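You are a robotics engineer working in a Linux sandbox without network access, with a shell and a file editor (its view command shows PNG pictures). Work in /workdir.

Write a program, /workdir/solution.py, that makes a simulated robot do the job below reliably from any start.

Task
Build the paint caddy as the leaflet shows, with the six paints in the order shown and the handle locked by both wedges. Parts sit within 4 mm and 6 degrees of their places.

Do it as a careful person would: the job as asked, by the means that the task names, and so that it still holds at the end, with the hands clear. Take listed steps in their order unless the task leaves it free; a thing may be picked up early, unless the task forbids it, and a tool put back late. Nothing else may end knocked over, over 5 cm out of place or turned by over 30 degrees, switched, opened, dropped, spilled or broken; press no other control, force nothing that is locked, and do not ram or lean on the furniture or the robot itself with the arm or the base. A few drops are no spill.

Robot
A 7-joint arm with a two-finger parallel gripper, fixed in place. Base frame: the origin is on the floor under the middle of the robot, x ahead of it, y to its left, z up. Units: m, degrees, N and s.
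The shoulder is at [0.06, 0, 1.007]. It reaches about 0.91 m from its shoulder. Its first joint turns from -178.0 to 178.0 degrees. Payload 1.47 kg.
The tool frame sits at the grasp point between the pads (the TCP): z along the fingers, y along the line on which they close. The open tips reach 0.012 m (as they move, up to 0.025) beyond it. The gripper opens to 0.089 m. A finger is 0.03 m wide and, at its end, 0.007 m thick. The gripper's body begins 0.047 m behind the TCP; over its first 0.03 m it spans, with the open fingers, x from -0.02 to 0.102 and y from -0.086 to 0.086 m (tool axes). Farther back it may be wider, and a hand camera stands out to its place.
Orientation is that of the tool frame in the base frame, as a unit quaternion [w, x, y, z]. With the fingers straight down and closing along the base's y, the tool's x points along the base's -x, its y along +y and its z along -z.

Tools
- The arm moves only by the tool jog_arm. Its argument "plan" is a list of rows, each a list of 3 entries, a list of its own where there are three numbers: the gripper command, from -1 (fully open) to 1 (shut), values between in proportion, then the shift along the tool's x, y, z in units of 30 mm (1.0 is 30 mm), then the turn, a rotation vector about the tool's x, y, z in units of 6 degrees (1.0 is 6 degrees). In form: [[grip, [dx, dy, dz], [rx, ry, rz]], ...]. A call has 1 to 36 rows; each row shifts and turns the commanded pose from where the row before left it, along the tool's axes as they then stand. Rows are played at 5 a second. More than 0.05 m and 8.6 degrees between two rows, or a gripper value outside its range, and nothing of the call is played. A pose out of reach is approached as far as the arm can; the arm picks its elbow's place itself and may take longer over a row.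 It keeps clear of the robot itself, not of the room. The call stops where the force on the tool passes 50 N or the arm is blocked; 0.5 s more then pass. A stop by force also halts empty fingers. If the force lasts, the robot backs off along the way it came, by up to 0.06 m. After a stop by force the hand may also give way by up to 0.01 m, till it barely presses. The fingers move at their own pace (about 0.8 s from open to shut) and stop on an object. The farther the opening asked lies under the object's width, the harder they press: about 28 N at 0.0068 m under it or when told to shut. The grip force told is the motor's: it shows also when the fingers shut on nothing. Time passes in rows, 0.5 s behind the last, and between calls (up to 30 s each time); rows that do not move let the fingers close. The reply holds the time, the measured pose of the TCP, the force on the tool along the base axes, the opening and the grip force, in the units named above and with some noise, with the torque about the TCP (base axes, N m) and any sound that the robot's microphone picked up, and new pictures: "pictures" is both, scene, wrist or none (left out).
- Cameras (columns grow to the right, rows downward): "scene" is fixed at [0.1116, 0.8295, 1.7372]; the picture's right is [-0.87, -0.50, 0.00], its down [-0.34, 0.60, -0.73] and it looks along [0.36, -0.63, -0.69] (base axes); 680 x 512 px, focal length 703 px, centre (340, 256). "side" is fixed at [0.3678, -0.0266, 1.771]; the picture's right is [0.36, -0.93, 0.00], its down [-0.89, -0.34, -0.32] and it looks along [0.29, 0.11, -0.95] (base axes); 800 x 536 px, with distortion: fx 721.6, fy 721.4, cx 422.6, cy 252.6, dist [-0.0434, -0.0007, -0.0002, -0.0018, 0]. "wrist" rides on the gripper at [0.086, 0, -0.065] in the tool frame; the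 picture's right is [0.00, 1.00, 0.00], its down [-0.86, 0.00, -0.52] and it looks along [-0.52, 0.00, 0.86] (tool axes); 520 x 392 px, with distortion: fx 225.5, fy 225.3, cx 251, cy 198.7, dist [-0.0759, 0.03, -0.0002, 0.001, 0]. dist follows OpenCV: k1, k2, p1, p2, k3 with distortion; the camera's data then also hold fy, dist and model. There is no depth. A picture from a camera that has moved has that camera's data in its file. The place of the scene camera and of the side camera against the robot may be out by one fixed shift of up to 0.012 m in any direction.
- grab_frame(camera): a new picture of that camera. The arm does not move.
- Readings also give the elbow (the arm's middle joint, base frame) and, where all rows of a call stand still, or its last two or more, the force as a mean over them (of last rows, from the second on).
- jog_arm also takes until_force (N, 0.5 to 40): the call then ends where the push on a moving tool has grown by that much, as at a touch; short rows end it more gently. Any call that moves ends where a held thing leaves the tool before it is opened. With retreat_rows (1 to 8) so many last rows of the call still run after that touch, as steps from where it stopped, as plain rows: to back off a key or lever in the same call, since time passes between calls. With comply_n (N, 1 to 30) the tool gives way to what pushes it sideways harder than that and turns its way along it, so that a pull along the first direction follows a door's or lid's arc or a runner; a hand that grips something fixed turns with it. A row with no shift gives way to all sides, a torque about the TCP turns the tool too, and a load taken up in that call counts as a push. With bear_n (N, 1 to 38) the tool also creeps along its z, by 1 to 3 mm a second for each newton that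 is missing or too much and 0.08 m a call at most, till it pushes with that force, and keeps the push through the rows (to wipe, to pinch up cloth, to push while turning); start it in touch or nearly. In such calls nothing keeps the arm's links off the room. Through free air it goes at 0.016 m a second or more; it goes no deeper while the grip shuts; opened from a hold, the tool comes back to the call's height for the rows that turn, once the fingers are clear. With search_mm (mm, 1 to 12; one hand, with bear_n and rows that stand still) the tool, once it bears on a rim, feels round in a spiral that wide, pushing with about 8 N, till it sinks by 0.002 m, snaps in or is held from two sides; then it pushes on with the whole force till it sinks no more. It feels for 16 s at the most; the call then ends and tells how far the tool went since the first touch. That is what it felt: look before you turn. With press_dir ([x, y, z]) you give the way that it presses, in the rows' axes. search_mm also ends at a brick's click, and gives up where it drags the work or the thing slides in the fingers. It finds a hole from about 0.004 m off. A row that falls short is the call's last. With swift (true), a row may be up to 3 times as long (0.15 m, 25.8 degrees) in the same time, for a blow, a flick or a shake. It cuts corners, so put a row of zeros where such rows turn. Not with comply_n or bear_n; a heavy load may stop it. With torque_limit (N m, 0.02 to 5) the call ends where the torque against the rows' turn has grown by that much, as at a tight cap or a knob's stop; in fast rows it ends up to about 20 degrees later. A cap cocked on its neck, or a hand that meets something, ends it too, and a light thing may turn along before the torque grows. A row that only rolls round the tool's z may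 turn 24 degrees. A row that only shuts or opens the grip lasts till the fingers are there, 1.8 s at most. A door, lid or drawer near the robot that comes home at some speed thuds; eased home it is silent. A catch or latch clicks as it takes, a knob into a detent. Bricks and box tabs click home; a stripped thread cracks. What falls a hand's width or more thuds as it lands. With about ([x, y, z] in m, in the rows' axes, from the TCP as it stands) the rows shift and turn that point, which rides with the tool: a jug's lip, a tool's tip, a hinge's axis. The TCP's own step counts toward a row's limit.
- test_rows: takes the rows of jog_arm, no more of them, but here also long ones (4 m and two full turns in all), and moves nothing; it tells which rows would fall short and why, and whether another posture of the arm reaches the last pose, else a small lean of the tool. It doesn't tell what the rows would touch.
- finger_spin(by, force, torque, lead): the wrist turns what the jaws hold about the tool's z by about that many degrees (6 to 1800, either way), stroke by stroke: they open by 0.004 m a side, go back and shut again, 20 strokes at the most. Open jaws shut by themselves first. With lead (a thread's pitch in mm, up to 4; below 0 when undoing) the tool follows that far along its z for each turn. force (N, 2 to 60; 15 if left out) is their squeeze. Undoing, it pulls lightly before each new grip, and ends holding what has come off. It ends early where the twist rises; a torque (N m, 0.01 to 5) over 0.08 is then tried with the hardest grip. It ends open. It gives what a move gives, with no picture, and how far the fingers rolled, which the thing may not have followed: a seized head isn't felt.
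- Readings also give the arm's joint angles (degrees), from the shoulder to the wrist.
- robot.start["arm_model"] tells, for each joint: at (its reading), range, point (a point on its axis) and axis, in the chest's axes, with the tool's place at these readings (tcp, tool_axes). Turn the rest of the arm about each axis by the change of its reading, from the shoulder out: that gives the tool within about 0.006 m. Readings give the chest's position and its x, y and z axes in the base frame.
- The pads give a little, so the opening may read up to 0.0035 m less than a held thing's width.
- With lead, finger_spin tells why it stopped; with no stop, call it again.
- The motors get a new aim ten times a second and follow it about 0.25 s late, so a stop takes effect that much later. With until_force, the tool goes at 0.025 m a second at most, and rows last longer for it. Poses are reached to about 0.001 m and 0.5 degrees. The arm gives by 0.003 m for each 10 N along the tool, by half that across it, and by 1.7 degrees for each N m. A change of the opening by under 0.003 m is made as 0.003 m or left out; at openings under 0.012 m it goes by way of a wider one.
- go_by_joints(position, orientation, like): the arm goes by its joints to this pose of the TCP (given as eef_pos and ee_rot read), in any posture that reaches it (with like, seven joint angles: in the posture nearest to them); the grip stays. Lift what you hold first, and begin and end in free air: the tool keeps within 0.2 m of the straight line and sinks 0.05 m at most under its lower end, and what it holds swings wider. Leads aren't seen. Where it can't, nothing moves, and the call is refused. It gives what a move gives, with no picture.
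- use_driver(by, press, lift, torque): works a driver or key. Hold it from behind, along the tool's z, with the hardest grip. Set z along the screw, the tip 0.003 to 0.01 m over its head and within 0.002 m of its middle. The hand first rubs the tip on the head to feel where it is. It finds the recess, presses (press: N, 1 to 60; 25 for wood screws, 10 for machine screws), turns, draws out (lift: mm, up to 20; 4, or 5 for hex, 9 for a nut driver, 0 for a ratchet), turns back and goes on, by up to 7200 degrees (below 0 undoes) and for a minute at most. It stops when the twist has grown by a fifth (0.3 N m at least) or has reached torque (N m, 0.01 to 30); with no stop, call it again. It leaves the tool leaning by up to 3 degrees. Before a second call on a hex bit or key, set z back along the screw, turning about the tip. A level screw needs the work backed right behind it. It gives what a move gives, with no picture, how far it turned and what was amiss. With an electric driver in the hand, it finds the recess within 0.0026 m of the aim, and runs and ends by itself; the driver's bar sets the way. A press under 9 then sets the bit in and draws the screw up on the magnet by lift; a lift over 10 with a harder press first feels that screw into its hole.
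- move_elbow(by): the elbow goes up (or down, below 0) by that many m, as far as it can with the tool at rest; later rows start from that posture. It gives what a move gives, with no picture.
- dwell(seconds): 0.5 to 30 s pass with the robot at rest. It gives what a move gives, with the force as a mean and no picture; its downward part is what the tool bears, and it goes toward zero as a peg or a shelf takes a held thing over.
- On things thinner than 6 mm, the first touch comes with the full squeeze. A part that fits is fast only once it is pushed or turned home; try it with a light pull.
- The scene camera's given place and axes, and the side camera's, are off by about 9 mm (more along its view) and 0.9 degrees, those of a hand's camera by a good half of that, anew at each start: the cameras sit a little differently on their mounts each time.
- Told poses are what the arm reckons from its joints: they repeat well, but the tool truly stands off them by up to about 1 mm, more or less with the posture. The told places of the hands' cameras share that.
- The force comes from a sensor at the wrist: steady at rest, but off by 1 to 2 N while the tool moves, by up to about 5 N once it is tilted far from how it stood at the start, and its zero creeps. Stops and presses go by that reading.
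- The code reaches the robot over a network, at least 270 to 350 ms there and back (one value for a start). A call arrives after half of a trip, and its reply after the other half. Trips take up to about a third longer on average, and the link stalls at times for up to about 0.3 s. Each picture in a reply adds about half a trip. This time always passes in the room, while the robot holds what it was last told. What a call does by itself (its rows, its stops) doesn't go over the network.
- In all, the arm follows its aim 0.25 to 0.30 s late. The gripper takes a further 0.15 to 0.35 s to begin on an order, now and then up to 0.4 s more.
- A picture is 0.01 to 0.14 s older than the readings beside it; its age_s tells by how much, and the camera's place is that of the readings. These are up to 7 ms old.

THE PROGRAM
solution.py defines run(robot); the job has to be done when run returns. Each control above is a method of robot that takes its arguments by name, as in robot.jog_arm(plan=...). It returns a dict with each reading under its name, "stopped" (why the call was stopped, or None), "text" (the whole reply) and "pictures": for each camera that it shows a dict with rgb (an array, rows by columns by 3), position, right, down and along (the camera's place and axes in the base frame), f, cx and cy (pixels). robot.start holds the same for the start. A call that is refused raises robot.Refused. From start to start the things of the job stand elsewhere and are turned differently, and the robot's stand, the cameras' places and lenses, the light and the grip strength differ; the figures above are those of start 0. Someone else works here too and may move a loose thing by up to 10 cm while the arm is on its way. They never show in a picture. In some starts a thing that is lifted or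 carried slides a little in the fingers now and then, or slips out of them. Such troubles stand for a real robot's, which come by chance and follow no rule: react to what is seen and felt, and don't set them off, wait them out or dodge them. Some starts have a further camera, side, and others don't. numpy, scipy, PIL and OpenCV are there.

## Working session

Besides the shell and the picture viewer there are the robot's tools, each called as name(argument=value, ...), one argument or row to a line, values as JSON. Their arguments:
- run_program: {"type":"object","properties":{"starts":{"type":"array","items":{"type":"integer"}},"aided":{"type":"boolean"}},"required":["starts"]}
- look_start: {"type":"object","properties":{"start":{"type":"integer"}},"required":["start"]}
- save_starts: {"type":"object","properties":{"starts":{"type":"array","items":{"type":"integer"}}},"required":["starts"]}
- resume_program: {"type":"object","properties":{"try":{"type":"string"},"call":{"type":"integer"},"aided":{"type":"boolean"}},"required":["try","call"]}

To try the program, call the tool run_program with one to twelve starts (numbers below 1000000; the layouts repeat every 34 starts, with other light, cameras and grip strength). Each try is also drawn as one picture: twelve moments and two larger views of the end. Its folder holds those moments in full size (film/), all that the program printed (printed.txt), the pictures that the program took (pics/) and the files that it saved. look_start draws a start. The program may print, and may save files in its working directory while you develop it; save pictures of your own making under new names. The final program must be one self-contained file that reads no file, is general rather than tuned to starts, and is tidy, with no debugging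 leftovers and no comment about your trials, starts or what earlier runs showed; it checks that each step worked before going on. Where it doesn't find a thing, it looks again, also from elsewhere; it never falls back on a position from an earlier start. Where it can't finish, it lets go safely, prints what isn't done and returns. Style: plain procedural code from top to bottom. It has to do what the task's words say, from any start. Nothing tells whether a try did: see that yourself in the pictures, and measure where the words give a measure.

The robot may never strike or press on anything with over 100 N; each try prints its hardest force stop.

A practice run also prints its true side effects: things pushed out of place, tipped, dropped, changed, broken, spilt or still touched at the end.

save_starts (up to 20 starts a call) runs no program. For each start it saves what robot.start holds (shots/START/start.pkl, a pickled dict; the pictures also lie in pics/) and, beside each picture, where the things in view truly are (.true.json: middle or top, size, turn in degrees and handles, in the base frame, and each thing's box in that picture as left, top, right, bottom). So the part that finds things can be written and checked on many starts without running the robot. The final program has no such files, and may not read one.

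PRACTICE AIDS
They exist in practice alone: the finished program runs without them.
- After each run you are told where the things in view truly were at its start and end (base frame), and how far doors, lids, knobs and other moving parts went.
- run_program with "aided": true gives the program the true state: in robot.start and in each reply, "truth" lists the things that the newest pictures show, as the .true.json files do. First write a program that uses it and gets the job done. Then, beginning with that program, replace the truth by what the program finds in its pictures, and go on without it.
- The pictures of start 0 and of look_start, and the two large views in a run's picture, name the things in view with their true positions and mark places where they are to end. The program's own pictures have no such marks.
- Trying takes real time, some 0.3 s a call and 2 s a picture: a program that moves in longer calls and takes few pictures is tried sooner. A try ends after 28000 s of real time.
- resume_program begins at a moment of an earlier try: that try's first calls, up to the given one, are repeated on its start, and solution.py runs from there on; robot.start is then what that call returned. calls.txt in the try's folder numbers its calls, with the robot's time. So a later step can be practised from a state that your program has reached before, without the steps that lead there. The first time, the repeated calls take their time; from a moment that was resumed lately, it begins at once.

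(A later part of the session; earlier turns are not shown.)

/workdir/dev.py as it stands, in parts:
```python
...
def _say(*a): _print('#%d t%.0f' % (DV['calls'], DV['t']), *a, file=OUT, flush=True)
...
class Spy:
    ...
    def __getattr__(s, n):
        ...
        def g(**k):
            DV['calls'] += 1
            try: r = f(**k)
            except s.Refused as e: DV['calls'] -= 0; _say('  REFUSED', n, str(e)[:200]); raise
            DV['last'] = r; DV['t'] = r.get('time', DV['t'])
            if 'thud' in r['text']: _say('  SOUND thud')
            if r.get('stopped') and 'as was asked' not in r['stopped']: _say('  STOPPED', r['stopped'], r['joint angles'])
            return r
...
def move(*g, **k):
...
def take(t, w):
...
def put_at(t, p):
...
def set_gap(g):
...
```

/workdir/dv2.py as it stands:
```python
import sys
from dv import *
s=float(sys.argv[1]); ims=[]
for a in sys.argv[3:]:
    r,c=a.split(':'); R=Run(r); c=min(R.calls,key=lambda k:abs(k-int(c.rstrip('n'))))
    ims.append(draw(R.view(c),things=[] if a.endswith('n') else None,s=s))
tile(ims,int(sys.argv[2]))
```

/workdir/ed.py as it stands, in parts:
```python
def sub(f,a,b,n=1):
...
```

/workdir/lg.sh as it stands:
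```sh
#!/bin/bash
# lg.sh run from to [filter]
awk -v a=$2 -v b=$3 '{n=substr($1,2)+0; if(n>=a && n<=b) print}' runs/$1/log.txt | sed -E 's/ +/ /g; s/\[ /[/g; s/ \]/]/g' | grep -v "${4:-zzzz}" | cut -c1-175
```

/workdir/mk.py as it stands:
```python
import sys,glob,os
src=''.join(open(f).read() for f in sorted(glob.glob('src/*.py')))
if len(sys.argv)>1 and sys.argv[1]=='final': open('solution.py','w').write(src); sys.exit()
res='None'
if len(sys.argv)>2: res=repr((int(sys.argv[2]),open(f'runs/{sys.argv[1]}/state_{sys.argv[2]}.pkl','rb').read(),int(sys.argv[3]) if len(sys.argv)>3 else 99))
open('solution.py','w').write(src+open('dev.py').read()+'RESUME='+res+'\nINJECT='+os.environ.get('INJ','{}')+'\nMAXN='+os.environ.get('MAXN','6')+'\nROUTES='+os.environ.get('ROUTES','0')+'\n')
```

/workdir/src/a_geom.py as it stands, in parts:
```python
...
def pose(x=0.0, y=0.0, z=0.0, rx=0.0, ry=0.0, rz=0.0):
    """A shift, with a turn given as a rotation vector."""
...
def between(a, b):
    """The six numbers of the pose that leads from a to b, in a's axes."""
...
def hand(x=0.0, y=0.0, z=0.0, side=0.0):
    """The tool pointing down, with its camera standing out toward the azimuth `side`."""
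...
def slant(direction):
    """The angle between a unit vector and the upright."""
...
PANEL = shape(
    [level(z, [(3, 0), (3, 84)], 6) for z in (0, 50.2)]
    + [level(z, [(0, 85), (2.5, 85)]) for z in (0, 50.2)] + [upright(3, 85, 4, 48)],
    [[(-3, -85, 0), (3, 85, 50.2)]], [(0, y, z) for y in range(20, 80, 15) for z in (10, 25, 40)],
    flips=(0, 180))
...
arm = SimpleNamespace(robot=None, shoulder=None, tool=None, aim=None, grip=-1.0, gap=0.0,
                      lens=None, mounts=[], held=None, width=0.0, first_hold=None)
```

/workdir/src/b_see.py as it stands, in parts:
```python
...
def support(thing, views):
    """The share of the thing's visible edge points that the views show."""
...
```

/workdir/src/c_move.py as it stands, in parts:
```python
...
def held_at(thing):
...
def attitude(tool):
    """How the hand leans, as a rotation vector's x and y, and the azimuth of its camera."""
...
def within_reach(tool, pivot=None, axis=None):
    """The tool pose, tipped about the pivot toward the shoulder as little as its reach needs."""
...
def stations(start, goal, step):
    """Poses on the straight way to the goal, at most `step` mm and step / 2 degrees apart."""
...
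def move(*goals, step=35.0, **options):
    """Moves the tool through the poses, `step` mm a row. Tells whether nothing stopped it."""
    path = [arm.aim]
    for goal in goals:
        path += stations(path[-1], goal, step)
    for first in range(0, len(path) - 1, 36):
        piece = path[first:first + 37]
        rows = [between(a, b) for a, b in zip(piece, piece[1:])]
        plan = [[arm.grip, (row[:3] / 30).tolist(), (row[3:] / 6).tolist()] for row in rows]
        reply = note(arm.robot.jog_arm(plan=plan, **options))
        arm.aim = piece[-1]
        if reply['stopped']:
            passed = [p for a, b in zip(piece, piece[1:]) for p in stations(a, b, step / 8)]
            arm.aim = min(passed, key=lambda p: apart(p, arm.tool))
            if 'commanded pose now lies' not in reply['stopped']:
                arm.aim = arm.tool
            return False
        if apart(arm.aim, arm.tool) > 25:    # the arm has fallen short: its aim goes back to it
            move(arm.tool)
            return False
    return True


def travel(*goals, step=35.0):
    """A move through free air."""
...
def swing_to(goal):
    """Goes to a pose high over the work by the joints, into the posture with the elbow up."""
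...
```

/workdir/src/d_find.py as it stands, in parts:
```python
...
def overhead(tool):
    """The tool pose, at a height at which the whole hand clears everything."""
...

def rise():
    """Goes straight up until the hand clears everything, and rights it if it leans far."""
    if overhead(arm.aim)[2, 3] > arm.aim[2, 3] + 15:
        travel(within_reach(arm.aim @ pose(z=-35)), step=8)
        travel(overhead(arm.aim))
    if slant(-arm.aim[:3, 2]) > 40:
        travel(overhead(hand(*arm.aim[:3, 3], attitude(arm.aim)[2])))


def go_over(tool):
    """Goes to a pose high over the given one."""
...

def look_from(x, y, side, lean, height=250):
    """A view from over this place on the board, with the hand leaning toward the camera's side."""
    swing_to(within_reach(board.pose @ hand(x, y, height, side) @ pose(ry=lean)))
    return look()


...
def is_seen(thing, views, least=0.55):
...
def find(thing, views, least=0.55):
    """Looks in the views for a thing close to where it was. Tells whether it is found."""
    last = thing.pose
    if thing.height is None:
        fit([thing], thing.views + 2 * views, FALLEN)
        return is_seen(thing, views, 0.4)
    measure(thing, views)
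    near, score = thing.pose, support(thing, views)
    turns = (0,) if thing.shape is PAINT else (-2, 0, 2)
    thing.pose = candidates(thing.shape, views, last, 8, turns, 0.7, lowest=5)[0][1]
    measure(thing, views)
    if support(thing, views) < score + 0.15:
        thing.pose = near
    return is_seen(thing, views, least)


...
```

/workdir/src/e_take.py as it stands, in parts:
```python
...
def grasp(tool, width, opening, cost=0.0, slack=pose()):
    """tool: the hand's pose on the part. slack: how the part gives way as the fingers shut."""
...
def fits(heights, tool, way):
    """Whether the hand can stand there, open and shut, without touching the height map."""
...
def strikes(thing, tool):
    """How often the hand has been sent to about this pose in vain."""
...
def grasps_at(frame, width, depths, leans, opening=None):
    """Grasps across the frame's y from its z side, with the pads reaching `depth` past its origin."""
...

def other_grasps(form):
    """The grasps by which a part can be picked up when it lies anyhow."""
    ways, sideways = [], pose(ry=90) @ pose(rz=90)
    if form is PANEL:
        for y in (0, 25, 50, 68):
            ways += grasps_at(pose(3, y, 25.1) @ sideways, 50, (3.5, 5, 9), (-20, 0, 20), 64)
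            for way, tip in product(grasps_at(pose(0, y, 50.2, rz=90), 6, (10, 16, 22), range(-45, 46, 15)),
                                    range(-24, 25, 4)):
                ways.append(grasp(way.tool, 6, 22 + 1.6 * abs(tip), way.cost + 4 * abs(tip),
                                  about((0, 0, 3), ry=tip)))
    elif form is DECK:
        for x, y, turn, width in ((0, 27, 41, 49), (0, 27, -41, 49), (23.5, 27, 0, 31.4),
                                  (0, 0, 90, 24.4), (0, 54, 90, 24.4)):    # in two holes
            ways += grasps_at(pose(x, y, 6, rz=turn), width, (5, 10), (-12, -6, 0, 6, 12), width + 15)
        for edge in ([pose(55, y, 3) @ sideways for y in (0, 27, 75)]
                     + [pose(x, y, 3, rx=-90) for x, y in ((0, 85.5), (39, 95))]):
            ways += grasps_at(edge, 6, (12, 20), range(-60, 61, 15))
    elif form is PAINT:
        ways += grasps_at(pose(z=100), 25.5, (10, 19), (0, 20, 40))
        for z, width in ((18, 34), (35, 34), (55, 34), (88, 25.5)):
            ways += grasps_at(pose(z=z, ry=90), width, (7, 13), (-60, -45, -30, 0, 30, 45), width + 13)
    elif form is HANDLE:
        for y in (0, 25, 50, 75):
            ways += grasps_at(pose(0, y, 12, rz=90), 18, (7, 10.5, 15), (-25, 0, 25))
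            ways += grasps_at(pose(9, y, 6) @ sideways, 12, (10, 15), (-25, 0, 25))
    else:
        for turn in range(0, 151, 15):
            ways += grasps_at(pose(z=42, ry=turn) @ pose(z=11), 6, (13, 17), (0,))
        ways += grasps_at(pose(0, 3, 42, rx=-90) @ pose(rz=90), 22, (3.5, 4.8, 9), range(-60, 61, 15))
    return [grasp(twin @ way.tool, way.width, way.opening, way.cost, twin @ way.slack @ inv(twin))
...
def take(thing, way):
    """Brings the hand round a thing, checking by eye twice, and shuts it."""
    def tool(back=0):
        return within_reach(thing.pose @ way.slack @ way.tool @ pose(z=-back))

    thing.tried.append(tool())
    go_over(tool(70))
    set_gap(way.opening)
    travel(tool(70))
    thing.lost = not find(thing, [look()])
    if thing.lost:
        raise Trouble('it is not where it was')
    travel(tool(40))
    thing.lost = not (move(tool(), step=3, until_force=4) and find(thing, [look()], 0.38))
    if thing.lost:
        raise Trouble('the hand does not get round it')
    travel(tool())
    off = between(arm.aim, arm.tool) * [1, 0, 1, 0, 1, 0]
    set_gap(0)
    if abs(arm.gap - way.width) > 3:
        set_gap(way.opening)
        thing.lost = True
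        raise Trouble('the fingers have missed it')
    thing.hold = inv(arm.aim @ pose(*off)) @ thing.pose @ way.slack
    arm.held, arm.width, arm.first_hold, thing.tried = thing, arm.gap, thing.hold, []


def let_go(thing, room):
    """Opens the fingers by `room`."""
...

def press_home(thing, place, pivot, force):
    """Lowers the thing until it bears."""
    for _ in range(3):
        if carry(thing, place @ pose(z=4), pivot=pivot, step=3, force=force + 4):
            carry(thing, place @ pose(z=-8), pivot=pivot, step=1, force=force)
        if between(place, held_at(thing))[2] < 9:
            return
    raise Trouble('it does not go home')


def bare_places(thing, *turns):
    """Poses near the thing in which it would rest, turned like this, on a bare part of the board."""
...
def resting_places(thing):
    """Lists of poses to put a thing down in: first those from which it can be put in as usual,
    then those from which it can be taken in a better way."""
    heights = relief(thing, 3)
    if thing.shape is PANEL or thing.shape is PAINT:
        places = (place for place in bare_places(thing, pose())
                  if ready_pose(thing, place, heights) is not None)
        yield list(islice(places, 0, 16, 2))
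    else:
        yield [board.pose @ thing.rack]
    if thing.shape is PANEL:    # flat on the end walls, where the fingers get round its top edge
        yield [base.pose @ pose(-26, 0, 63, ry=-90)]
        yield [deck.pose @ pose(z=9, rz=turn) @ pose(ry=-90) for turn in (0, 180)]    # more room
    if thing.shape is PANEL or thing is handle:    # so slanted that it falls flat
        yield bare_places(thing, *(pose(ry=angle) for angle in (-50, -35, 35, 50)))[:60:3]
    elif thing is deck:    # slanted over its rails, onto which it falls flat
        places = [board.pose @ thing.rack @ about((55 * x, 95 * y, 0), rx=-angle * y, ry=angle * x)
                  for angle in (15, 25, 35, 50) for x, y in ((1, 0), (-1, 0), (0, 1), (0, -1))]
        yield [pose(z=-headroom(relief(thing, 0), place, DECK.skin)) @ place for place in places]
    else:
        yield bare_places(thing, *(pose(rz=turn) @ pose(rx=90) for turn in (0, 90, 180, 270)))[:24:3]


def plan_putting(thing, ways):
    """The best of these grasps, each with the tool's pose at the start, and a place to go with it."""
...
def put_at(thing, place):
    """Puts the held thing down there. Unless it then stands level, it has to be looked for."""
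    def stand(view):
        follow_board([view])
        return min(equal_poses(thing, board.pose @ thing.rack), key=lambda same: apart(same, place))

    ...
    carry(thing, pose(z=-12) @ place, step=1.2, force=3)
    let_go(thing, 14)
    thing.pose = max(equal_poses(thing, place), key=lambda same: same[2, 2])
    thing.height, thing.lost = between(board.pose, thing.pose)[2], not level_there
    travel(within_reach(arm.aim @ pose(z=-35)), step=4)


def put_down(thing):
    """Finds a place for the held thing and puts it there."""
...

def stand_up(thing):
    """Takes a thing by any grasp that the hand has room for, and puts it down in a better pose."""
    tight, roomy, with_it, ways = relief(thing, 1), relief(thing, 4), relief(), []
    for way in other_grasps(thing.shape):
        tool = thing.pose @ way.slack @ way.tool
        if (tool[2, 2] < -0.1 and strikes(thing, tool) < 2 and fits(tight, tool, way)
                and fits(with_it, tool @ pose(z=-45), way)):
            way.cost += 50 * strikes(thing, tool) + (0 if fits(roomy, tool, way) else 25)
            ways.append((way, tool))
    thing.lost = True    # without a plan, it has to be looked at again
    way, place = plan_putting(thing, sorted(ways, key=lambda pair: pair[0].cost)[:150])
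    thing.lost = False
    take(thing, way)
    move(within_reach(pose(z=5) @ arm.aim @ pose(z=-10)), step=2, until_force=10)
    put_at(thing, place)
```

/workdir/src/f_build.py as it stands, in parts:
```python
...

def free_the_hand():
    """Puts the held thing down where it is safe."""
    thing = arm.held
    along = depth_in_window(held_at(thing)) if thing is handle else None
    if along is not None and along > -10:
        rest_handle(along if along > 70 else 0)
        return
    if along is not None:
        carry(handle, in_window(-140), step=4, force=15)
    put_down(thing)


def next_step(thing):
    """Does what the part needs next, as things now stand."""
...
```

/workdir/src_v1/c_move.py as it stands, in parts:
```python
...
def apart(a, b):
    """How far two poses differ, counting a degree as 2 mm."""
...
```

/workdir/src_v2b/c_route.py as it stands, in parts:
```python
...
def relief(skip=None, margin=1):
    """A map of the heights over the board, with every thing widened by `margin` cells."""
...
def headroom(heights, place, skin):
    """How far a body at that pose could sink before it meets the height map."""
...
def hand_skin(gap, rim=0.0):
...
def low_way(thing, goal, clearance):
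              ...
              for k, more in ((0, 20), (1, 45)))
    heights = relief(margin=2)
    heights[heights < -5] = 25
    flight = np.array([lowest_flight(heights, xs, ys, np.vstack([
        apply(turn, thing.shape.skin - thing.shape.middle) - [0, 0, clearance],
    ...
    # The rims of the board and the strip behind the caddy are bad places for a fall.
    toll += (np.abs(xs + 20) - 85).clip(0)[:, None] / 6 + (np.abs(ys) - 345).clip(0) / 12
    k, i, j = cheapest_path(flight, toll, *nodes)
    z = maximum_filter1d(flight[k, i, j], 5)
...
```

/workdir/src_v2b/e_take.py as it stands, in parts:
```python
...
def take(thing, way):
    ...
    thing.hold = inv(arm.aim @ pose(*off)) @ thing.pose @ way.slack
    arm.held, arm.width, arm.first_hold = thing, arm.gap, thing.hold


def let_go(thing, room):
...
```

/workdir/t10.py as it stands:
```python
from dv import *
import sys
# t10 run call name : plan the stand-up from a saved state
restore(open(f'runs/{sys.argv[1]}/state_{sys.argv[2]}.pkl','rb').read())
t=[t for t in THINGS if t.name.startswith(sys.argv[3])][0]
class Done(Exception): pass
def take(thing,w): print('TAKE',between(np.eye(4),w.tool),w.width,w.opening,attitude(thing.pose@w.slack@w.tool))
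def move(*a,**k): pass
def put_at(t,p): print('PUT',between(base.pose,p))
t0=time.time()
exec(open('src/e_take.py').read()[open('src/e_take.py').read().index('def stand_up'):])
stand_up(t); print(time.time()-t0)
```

```bash
cd /workdir && cp -r src src_v2c && cat ed.py && cat > e1.py <<'EOF'
from ed import *
sub('src/c_move.py', '''        if reply['stopped']:
            passed = [p for a, b in zip(piece, piece[1:]) for p in stations(a, b, step / 8)]
            arm.aim = min(passed, key=lambda p: apart(p, arm.tool))
            if 'commanded pose now lies' not in reply['stopped']:
                arm.aim = arm.tool
            return False
        if apart(arm.aim, arm.tool) > 25:    # the arm has fallen short: its aim goes back to it
            move(arm.tool)
            return False
''', '''        if 'commanded pose now lies' in (reply['stopped'] or ''):
            passed = [p for a, b in zip(piece, piece[1:]) for p in stations(a, b, step / 8)]
            arm.aim = min(passed, key=lambda p: apart(p, arm.tool))
            return False
        if reply['stopped'] or 'out of reach' in reply['text'] or apart(arm.aim, arm.tool) > 25:
            arm.aim = arm.tool
            return False
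''')
s=open('src/d_find.py').read()
a=s.index('def rise():'); b=s.index('def look_from')
s=s[:a]+'''def way_up(tool):
    """Two poses that lead from this one to high over it. A hand that leans far rights itself on the way."""
    top = overhead(tool if slant(-tool[:3, 2]) < 40 else hand(*tool[:3, 3], attitude(tool)[2]))
    heights = relief()
    for height in range(0, 200, 20):
        raised = within_reach(pose(z=min(height, overhead(tool)[2, 3] - tool[2, 3])) @ tool)
        if all(headroom(heights, passed, hand_skin(88)) > 25 for passed in stations(raised, top, 20)):
            break
    return raised, top


def rise():
    """Backs off and goes up until the hand clears everything."""
    if overhead(arm.aim)[2, 3] > arm.aim[2, 3] + 15:
        move(within_reach(arm.aim @ pose(z=-35)), step=8)
        travel(*way_up(arm.aim))


'''+s[b:]
open('src/d_find.py','w').write(s)
sub('src/d_find.py', '''        return is_seen(thing, views, 0.4)
''', '''        return support(thing, views) > 0.4
''')
sub('src/e_take.py', '''    go_over(tool(70))
    set_gap(way.opening)
    travel(tool(70))
''', '''    raised, top = way_up(tool(70))
    rise()
    swing_to(top)
    set_gap(way.opening)
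    travel(raised, tool(70))
''')
sub('src/e_take.py', '''    arm.held, arm.width, arm.first_hold, thing.tried = thing, arm.gap, thing.hold, []
''', '''    arm.held, arm.width, arm.first_hold = thing, arm.gap, thing.hold
    thing.tried.pop()
''')
sub('src/e_take.py', '''    let_go(thing, 14)
    thing.pose = max(''', '''    let_go(thing, 14)
    thing.tried.pop()
    thing.pose = max(''')
sub('src/e_take.py', '''    travel(within_reach(arm.aim @ pose(z=-35)), step=4)

''', '''    move(within_reach(arm.aim @ pose(z=-35)), step=4)

''')
sub('src/e_take.py', '''def other_grasps(form):
    """The grasps by which a part can be picked up when it lies anyhow."""
    ways, sideways''', '''def other_grasps(form):
    """The grasps by which a part can be picked up when it lies anyhow."""
    ways, sideways''')
sub('src/e_take.py', '''            ways += grasps_at(pose(x, y, 6, rz=turn), width, (5, 10), (-12, -6, 0, 6, 12), width + 15)
''', '''            for depth, leans in ((5, (0,)), (11, (-12, -6, 0, 6, 12))):
                ways += grasps_at(pose(x, y, 6, rz=turn), width, (depth,), leans, width + 15)
''')
sub('src/e_take.py', '''        for z, width in ((18, 34), (35, 34), (55, 34), (88, 25.5)):
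            ways += grasps_at(pose(z=z, ry=90), width, (7, 13), (-60, -45, -30, 0, 30, 45), width + 13)
''', '''        for z, width in ((14, 34), (35, 34), (55, 34), (88, 25.5)):
            ways += grasps_at(pose(z=z, ry=90), width, (7, 13), (-60, -45, -30, 0, 30, 45), width + 13)
''')
sub('src/e_take.py', '''def press_home(thing, place, pivot, force):
    """Lowers the thing until it bears."""
''', '''def press_home(thing, place, pivot, force):
    """Lowers the thing until it bears. Where the hand has to tip for its reach, a panel binds
    half way down its grooves; it slides the rest of the way when it is let go."""
''')
sub('src/e_take.py', '''        if between(place, held_at(thing))[2] < 9:
''', '''        tipped = thing.shape is PANEL and slant(held_at(thing)[:3, 2]) > 1
        if between(place, held_at(thing))[2] < (35 if tipped else 9):
''')
sub('src/e_take.py', '''    else:
        yield bare_places(thing, *(pose(rz=turn) @ pose(rx=90) for turn in (0, 90, 180, 270)))[:24:3]
''', '''    else:    # lying, with room for the hand to come slanted from the top end
        ways = [way for way in other_grasps(thing.shape) if -0.8 < way.tool[2, 2] < -0.6]
        places = bare_places(thing, *(pose(rz=turn) @ pose(rx=90) for turn in range(0, 360, 45)))
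        places = (place for place in places[::3] if any(
            fits(heights, place @ way.tool, way) for way in ways if (place @ way.tool)[2, 2] < -0.7))
        yield list(islice(places, 0, 40, 2))
''')
s=open('src/e_take.py').read()
a=s.index('def stand_up')
s=s[:a]+'''def stand_up(thing):
    """Takes a thing by any grasp that the hand has room for, and puts it down in a better pose."""
    maps, with_it, ways = [relief(thing, margin) for margin in (0, 1, 4)], relief(), []
    for wide in other_grasps(thing.shape):
        tool = thing.pose @ wide.slack @ wide.tool
        if tool[2, 2] < -0.1 and strikes(thing, tool) < 2:
            narrow = grasp(wide.tool, wide.width, wide.opening - 7, wide.cost, wide.slack)
            for way, heights, cost in ((wide, maps[2], 0), (wide, maps[1], 25), (narrow, maps[0], 70)):
                if fits(heights, tool, way) and fits(with_it, tool @ pose(z=-45), way):
                    way.cost += cost + 50 * strikes(thing, tool)
                    ways.append((way, tool))
                    break
    thing.lost = True    # without a plan, it has to be looked at again
    way, place = plan_putting(thing, sorted(ways, key=lambda pair: pair[0].cost)[:150])
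    thing.lost = False
    take(thing, way)
    thing.tried.append(arm.aim)    # if it should lie here again, this grasp was no good
    move(within_reach(pose(z=5) @ arm.aim @ pose(z=-10)), step=2, until_force=10)
    put_at(thing, place)


'''
open('src/e_take.py','w').write(s)
sub('src/c_route.py', '''    heights = relief(margin=2)
    heights[heights < -5] = 25
''', '''    heights = relief(margin=2).clip(0)
''')
sub('src/c_route.py', '''(np.abs(ys) - 345).clip(0) / 12
''', '''(np.abs(ys) - 345).clip(0) / 6
''')
sub('src/f_build.py', '''    put_down(thing)


def next_step''', '''    for _ in range(2):
        try:
            return put_down(thing)
        except Trouble:
            if not arm.held:
                raise
    move(pose(z=-250) @ arm.aim, step=3, until_force=3)    # onto whatever is under it
    let_go(thing, 14)
    thing.lost = True


def next_step''')
sub('src/f_build.py', '''        try:
            free_the_hand()
        except Trouble:
            if arm.held:
                move(pose(z=-250) @ arm.aim, step=3, until_force=3)
                let_go(arm.held, 14)
''', '''        free_the_hand()
''')
sub('dev.py', '''            if 'thud' in''', '''            if 'out of reach' in r['text']: _say('  SHORT', r['text'][r['text'].index('out of reach'):][:170].split('\\n')[0])
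            if 'thud' in''')
EOF
PYTHONPATH=. python e1.py && python mk.py && python t10.py 025_start19 616 green; python t10.py 025_start33 383 yellow;  python t10.py 025_start1 168 deck; python t10.py 025_start5 163 deck
```

```text
def sub(f,a,b,n=1):
    f='src/'+f if not f.startswith('dev') else f
    s=open(f).read()
    assert s.count(a)>=1,(f,a)
    assert n==0 or s.count(a)==n,(f,a,s.count(a))
    open(f,'w').write(s.replace(a,b))
def block(f,start,end,new):
    f='src/'+f if not f.startswith('dev') else f
    s=open(f).read(); i=s.index(start); j=s.index(end,i) if end else len(s)
    open(f,'w').write(s[:i]+new+s[j:])
TAKE [   0.05  -27.04   24.97 -166.43   62.23    8.72] 49 64 [ 22.65 -69.26  66.46]
PUT [  31.24 -255.61    9.64   -0.     -0.    179.85]
0.30225229263305664
TAKE [   0.      0.59   28.04  120.95 -120.95   12.71] 24.4 39.4 [ 6.5  -0.12 88.84]
PUT [  32.16 -254.95   10.18   -0.     -0.    179.98]
0.25462818145751953Traceback (most recent call last):
  File "/workdir/e1.py", line 2, in <module>
    sub('src/c_move.py', '''        if reply['stopped']:
    ~~~^^^^^^^^^^^^^^^^^^^^^^^^^^^^^^^^^^^^^^^^^^^^^^^^^
                passed = [p for a, b in zip(piece, piece[1:]) for p in stations(a, b, step / 8)]
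                ^^^^^^^^^^^^^^^^^^^^^^^^^^^^^^^^^^^^^^^^^^^^^^^^^^^^^^^^^^^^^^^^^^^^^^^^^^^^^^^^
    ...<13 lines>...
                return False
                ^^^^^^^^^^^^
    ''')
    ^^^^
  File "/workdir/ed.py", line 3, in sub
    s=open(f).read()
      ~~~~^^^
FileNotFoundError: [Errno 2] No such file or directory: 'src/src/c_move.py'
Traceback (most recent call last):
  File "/workdir/t10.py", line 12, in <module>
    stand_up(t); print(time.time()-t0)
    ~~~~~~~~^^^
  File "<string>", line 11, in stand_up
  File "<string>", line 1373, in plan_putting
dv.Trouble: there is no way to stand it up
```

```bash
cd /workdir && sed -i "s/f='src\/'+f if not f.startswith('dev') else f/f='src\/'+f if not f.startswith(('dev','src')) else f/" ed.py && PYTHONPATH=. python e1.py && python mk.py && python t10.py 025_start19 616 green; python t10.py 025_start33 383 yellow;  python t10.py 025_start1 168 deck; python t10.py 025_start5 163 deck
```

```text
TAKE [ 10.84   0.    35.    -0.   -90.    -0.  ] 34 47 [-1.75 -1.66  0.04]
PUT [-90.01 113.22  16.54 -69.31 -69.27 -69.31]
1.4965784549713135
TAKE [  20.66   -5.54   16.39 -148.44   19.54   85.7 ] 34 40 [-26.69 -16.88 -78.94]
PUT [-90.61 125.48  16.61 -75.73 -58.11 -58.11]
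2.213355541229248
TAKE [  -0.    -54.     25.35  127.28 -127.28   -0.  ] 24.4 32.4 [ 29.69 -70.94  20.86]
PUT [  31.24 -255.61    9.64    0.     -0.     -0.15]
0.4718813896179199
TAKE [ 23.5   27.    25.07   0.   180.     0.  ] 31.4 46.4 [-5.5   0.12 -1.16]
PUT [  32.16 -254.95   10.18   -0.     -0.    179.98]
0.3228142261505127
```

```bash
cd /workdir && ./lg.sh 025_start16 100 200 "fit " | cut -c1-170 | head -40; cat t14.py
```

```text
#100 t247 shut 5.9 25.4 [0.5, 0.4, 0.5]
#100 t247 ROUTE 0s 68 [10 257 31 0] [-37 207 31 0] [-85 180 19 0] [-97 132 19 0] [-97 84 19 0] [-85 36 19 0] [-64 9 78 30] [-16 3 79 30] [32 -3 77 30] [47 0 77 30]
#101 t252 move STOP [-15.6 230.26 29.06 0.49 -0.82 0.02] err [0.37 -1.98 -1.02 -0.82 0.32 -0.08] F [-0.6, 0.6, 3.4] [-0.09, -0.01, -0.01]
#101 t252 INJECT [-15.6 230.26 29.06 0.49 -0.82 0.02]
#102 t260 move ok [-98.98 70.97 61.17 -0.39 -0.89 89.94] err [-0.84 -2.06 1.76 -0.82 0.32 0.] F [-0.1, 0.2, 0.0] [-0.04, -0.01, 0.01]
#102 t260 NOTE back side: injected drop
#102 t260 --- step
#107 t270 truth caddy side [-11.91 230.87 15.37] -90.0 90
#117 t289 SPOT back side False 14s 
#129 t323 SPOT back side False 9s 
#141 t356 SPOT back side False 7s 
#153 t388 SPOT back side False 8s 
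#163 t417 truth lanyard peg [-61.4 717.94 23.25] -90.0 0
#165 t421 SPOT back side True 8s sup 0.80
#165 t421 SETTLED mid [-12.03 230.86 16.23] rot [-128.03 -0.21 125.97] slant 91 height None
#165 t421 --- step
#165 t421 TAKE back side tool [-20.38 0. 25.1 -69.28 69.28 -69.28] w 50 64 slack 0.0 att [0.37 -0.92 89.9]
#171 t445 move ok [-12.29 231.48 35.96 -1.03 -0.77 89.76] err [0.02 0.01 0.34 0.01 0.14 0.02] F [0.0, 0.2, -0.2] [-0.02, 0.0, 0.0]
#174 t449 shut 50.4 25.4 [0.4, 0.0, 2.0]
#175 t452 move ok [12.57 231.45 31.73 129.63 -0.68 -124.76] err [-0.33 -0.33 0.06 -0.07 0.04 0.01] F [-0.2, 0.2, -0.5] [-0.03, -0.02, 0.0]
#175 t452 PUT back side [-26. 0. 63. -127.28 -0. 127.28] att [0.28 0.01 90.08]
#175 t452 ROUTE 0s 46 [13 232 36 -125] [-17 222 36 -125] [-47 195 35 -125] [-65 165 24 -125] [-65 135 50 -125] [-86 105 46 -125] [-86 75 46 -125] [-80 45 46 -125] [-53 18
#177 t469 move ok [-26.42 -0.08 81.07 -127.46 0.31 126.9] err [0.04 -0.51 1.04 -0.25 -0.04 0.24] F [-0.6, -0.1, -0.4] [0.01, -0.07, 0.01]
#178 t473 move STOP [-25.92 0.12 64.57 -127.46 0.31 126.9] err [0.24 -0.01 -0.05 -0.25 -0.04 0.24] F [-0.1, 0.0, 0.4] [0.0, 0.02, 0.01]
#180 t477 --- step
#185 t486 truth caddy side [-51.01 -0.87 63.46] -90.0 90
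#195 t506 SPOT back side True 17s sup 0.75
#195 t506 SETTLED mid [-50.93 -0.46 64.08] rot [-128.84 0.19 125.49] slant 92 height None
#195 t506 --- step
#195 t506 TAKE back side tool [0. 0. 65.04 127.28 127.28 0.] w 6 54.0 slack -20.0 att [-0.15 -71.5 -90.15]
#200 t531 NOTE back side: it is not where it was
#200 t531 --- step
from dv import *
import sys
# t14 run call : redo a spot
R=Run(sys.argv[1]); d=pickle.load(open(f'runs/{sys.argv[1]}/spot_{sys.argv[2]}.pkl','rb'))
views=[R.view(c,None) for c in d['calls']]; restore(d['snap'])
t=[t for t in THINGS if t.name==d['name']][0]; t.views=[]
for v in views:
    for k in v.truth:
        if t.name.split()[-1] in k['name']: print('truth',apply(inv(board.pose),1000*np.array(k['centre'])),k['yaw'],k['tilt'])
t0=time.time(); g=likely_poses(t,views,d['x'],d['y']); t.lost=False
for t.pose in g:
    a=apply(inv(board.pose)@t.pose,t.shape.middle)
    fit([t], views, FALLEN, (4, 3, 3, 2, 1.5, 1.5)); print(a,apply(inv(board.pose)@t.pose,t.shape.middle),'slant %.0f'%slant(t.pose[:3,2]),'sup %.2f'%support(t,views),has_its_colour(t,views),sum(len(visible_edges(v,t)) for v in views))
t.lost=True
print(spot(t,views,d['x'],d['y'],0.55),time.time()-t0)
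tile([draw(v,[t],1) for v in views],3)
```

```bash
cd /workdir && ./lg.sh 025_start16 88 101 "fit base" | cut -c1-170 | head -40; grep -n "^10[01]\|^ *10[01]" runs/025_start16/calls.txt | cut -c1-600; python dv2.py 1 3 025_start16:95 025_start16:98 025_start16:107
```

```text
#89 t224 truth caddy side [-47.01 -1.32 34.39] -90.0 0
#89 t224 fit front side [-0.39 0.01 -0.35 0.1 -0.02 -0.05] sup 0.82 [-47.16 0.68 8.52 0.1 -0.02 -0.1]
#89 t224 fit front side [0. 0. -0.01 -0. 0. -0.01] sup 0.90 [-47.16 0.68 8.86 -0. -0. -0.11]
#89 t224 fit front side [-0.01 -0. -0.01 0. 0. 0.] sup 0.90 [-47.16 0.68 8.85 -0. -0. -0.11]
#89 t224 --- step
#89 t224 ===== back side
#89 t224 --- step
#89 t224 TAKE back side tool [0. 0. 44. 127.28 127.28 0.] w 6 26 slack 0.0 att [0. -0. 90.02]
#95 t236 fit back side [0.2 -0. 0. -0. -0. -0.04] sup 0.90 [10.2 255.86 -0.13 -0. -0. -0.08]
#95 t236 fit back side [0.01 0.03 -0. -0. -0. 0.] sup 0.97 [10.21 256.39 -0.13 -0. -0. -0.08]
#95 t236 fit back side [0.2 -0. 0. -0. -0. -0.04] sup 0.90 [10.2 255.86 -0.13 -0. -0. -0.08]
#95 t236 fit back side [0.01 0.03 -0. -0. -0. 0.] sup 0.97 [10.21 256.39 -0.13 -0. -0. -0.08]
#97 t242 move ok [10.61 256.25 43.27 -0.01 -0.13 90.27] err [-0.13 0.4 0.6 -0.09 0.08 -0.34] F [-0.2, 0.5, 0.3] [-0.08, -0.03, 0.0]
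#98 t244 fit back side [0.1 -0. 0.19 0. 0. 0.02] sup 0.90 [10.31 256.39 0.06 -0. -0. -0.06]
#98 t244 fit back side [0. -0.23 0.19 0. 0. -0.] sup 0.97 [10.31 256.16 0.26 -0. -0. -0.06]
#98 t244 fit back side [0.1 0. 0.23 0. 0. 0.02] sup 0.90 [10.31 257.09 0.09 -0. -0. -0.05]
#98 t244 fit back side [0. 0. 0.2 0. 0. -0.] sup 0.90 [10.31 257.09 0.29 -0. -0. -0.06]
#100 t247 shut 5.9 25.4 [0.5, 0.4, 0.5]
#100 t247 ROUTE 0s 68 [10 257 31 0] [-37 207 31 0] [-85 180 19 0] [-97 132 19 0] [-97 84 19 0] [-85 36 19 0] [-64 9 78 30] [-16 3 79 30] [32 -3 77 30] [47 0 77 30]
#101 t252 move STOP [-15.6 230.26 29.06 0.49 -0.82 0.02] err [0.37 -1.98 -1.02 -0.82 0.32 -0.08] F [-0.6, 0.6, 3.4] [-0.09, -0.01, -0.01]
#101 t252 INJECT [-15.6 230.26 29.06 0.49 -0.82 0.02]
100:100 247.1 s jog_arm
101:101 251.5 s jog_arm
```

View /workdir/pics/a.png

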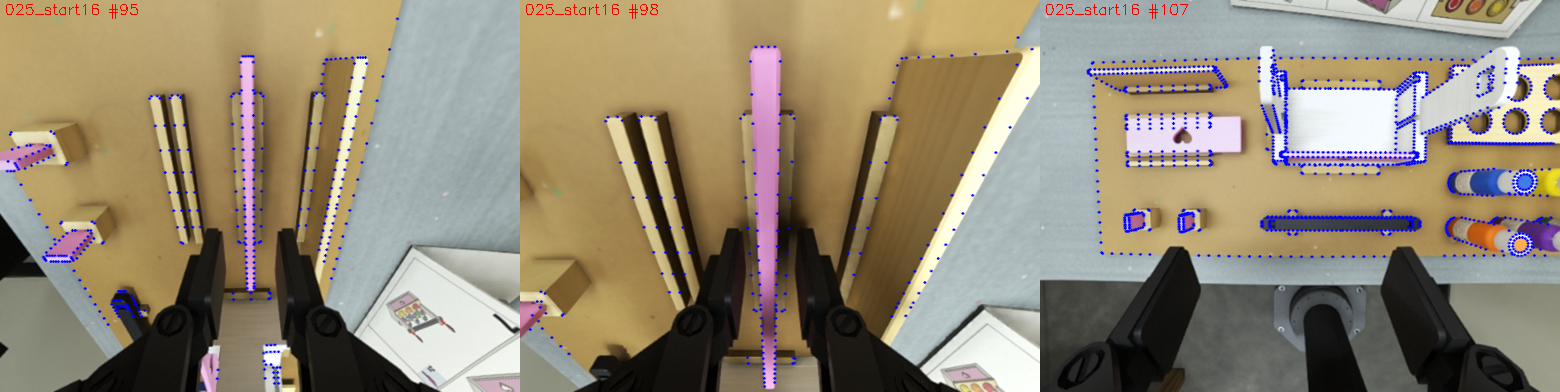

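```bash
cd /workdir && grep -B6 "met something on its way" runs/02[1-5]*/log.txt | grep "STOP\|hold \|NOTE" | sed -E 's/ +/ /g; s/runs\///; s/\/log.txt//' | cut -c1-170 | head -40
```

```text
022_start13-#115 t302 hold [ 0.03 0.01 0. 0.04 -0. 0.18] sup 0.83 slid 15.4 turned 8.5 SLID
022_start13:#115 t302 NOTE divider: it met something on its way
022_start13-#116 t304 move STOP [-63. 5.06 82.4 11.16 -0.87 -1.89] err [ 0.13 0.1 -0.48 -0.1 -0.39 0.38] F [-0.3, 0.3, -0.3] [-0.06, -0.04, 0.02]
022_start13-#118 t307 hold [ 1.43 -0.05 -0.01 -0.1 -5.02 -0.04] sup 0.93 slid 15.2 turned 3.5 SLID
022_start13:#118 t307 NOTE divider: it met something on its way
022_start13-#119 t310 move STOP [-61.46 3.21 76.13 5.73 -1.14 -2.45] err [ 0.52 0.72 0.36 -0.21 -0.4 0.32] F [-0.3, 0.2, 0.3] [-0.06, -0.05, 0.01]
022_start13-#121 t312 hold [ 0.01 -0.01 0. 0.06 -0. -0.02] sup 0.91 slid 15.2 turned 3.5 SLID
022_start13:#121 t312 NOTE divider: it met something on its way
022_start13-#122 t315 move STOP [-64.2 3.42 75.55 5.49 -1.82 -2.65] err [ 0.97 -0.37 -3.83 -0.58 -0.03 -0.02] F [0.4, 0.7, 1.0] [-0.03, -0.08, 0.04]
022_start13-#124 t317 hold [ 0.08 -0.03 0. 0.02 0. 0.01] sup 0.96 slid 15.2 turned 3.5 SLID
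022_start13:#124 t317 NOTE divider: it met something on its way
022_start13-#125 t320 move STOP [-70.05 2.59 74.96 5.25 -2.2 -2.39] err [ 0.76 -0.82 -3.4 -0.44 -0.24 -0.24] F [0.1, -0.1, -0.3] [-0.02, 0.01, 0.02]
022_start13-#127 t322 hold [ 0.17 -0.01 0. 0.02 0. 0.02] sup 0.93 slid 15.2 turned 3.5 SLID
022_start13:#127 t322 NOTE divider: it met something on its way
022_start13-#128 t325 move STOP [-70.85 3.17 72.73 5.17 -2.26 -2.5 ] err [ 0.57 -0.62 -0.31 -0.07 -0.14 0.08] F [-0.1, -0.2, -0.1] [-0.01, -0.02, 0.01]
022_start13-#130 t327 hold [ 0.88 -0. 0.11 -0.07 -3.46 0.05] sup 1.00 slid 15.3 turned 0.1 SLID
022_start13:#130 t327 NOTE divider: it met something on its way
023_start29-#226 t600 move STOP [ 48.81 254.21 31.41 0.08 -1.46 -0.17] err [-0.91 0.12 0.11 -1.46 0.33 0.15] F [3.3, -0.2, 0.5] [0.06, -0.09, 0.02]
023_start29-#228 t603 hold [ 0.01 0.41 1.13 -0.13 -2.64 0.19] sup 0.65 slid 1.2 turned 2.7 SLID
023_start29:#228 t603 NOTE divider: it met something on its way
```

```bash
cd /workdir && cat > inj.sh <<'EOF'
#!/bin/bash
INJ="{'side':(0.3,0.03,1),'divider':(0.3,0.03,1),'deck':(0.6,0.03,1),'paint':(0.2,0.03,1),'handle':(0.25,0.03,1),'wedge':(0.35,0.03,1),'window1':0.3,'window2':0.3}" MAXN=22 python mk.py
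EOF
chmod +x inj.sh; ./inj.sh; python -c "import ast;ast.parse(open('/workdir/solution.py').read())"
```

```text
(no output)
```

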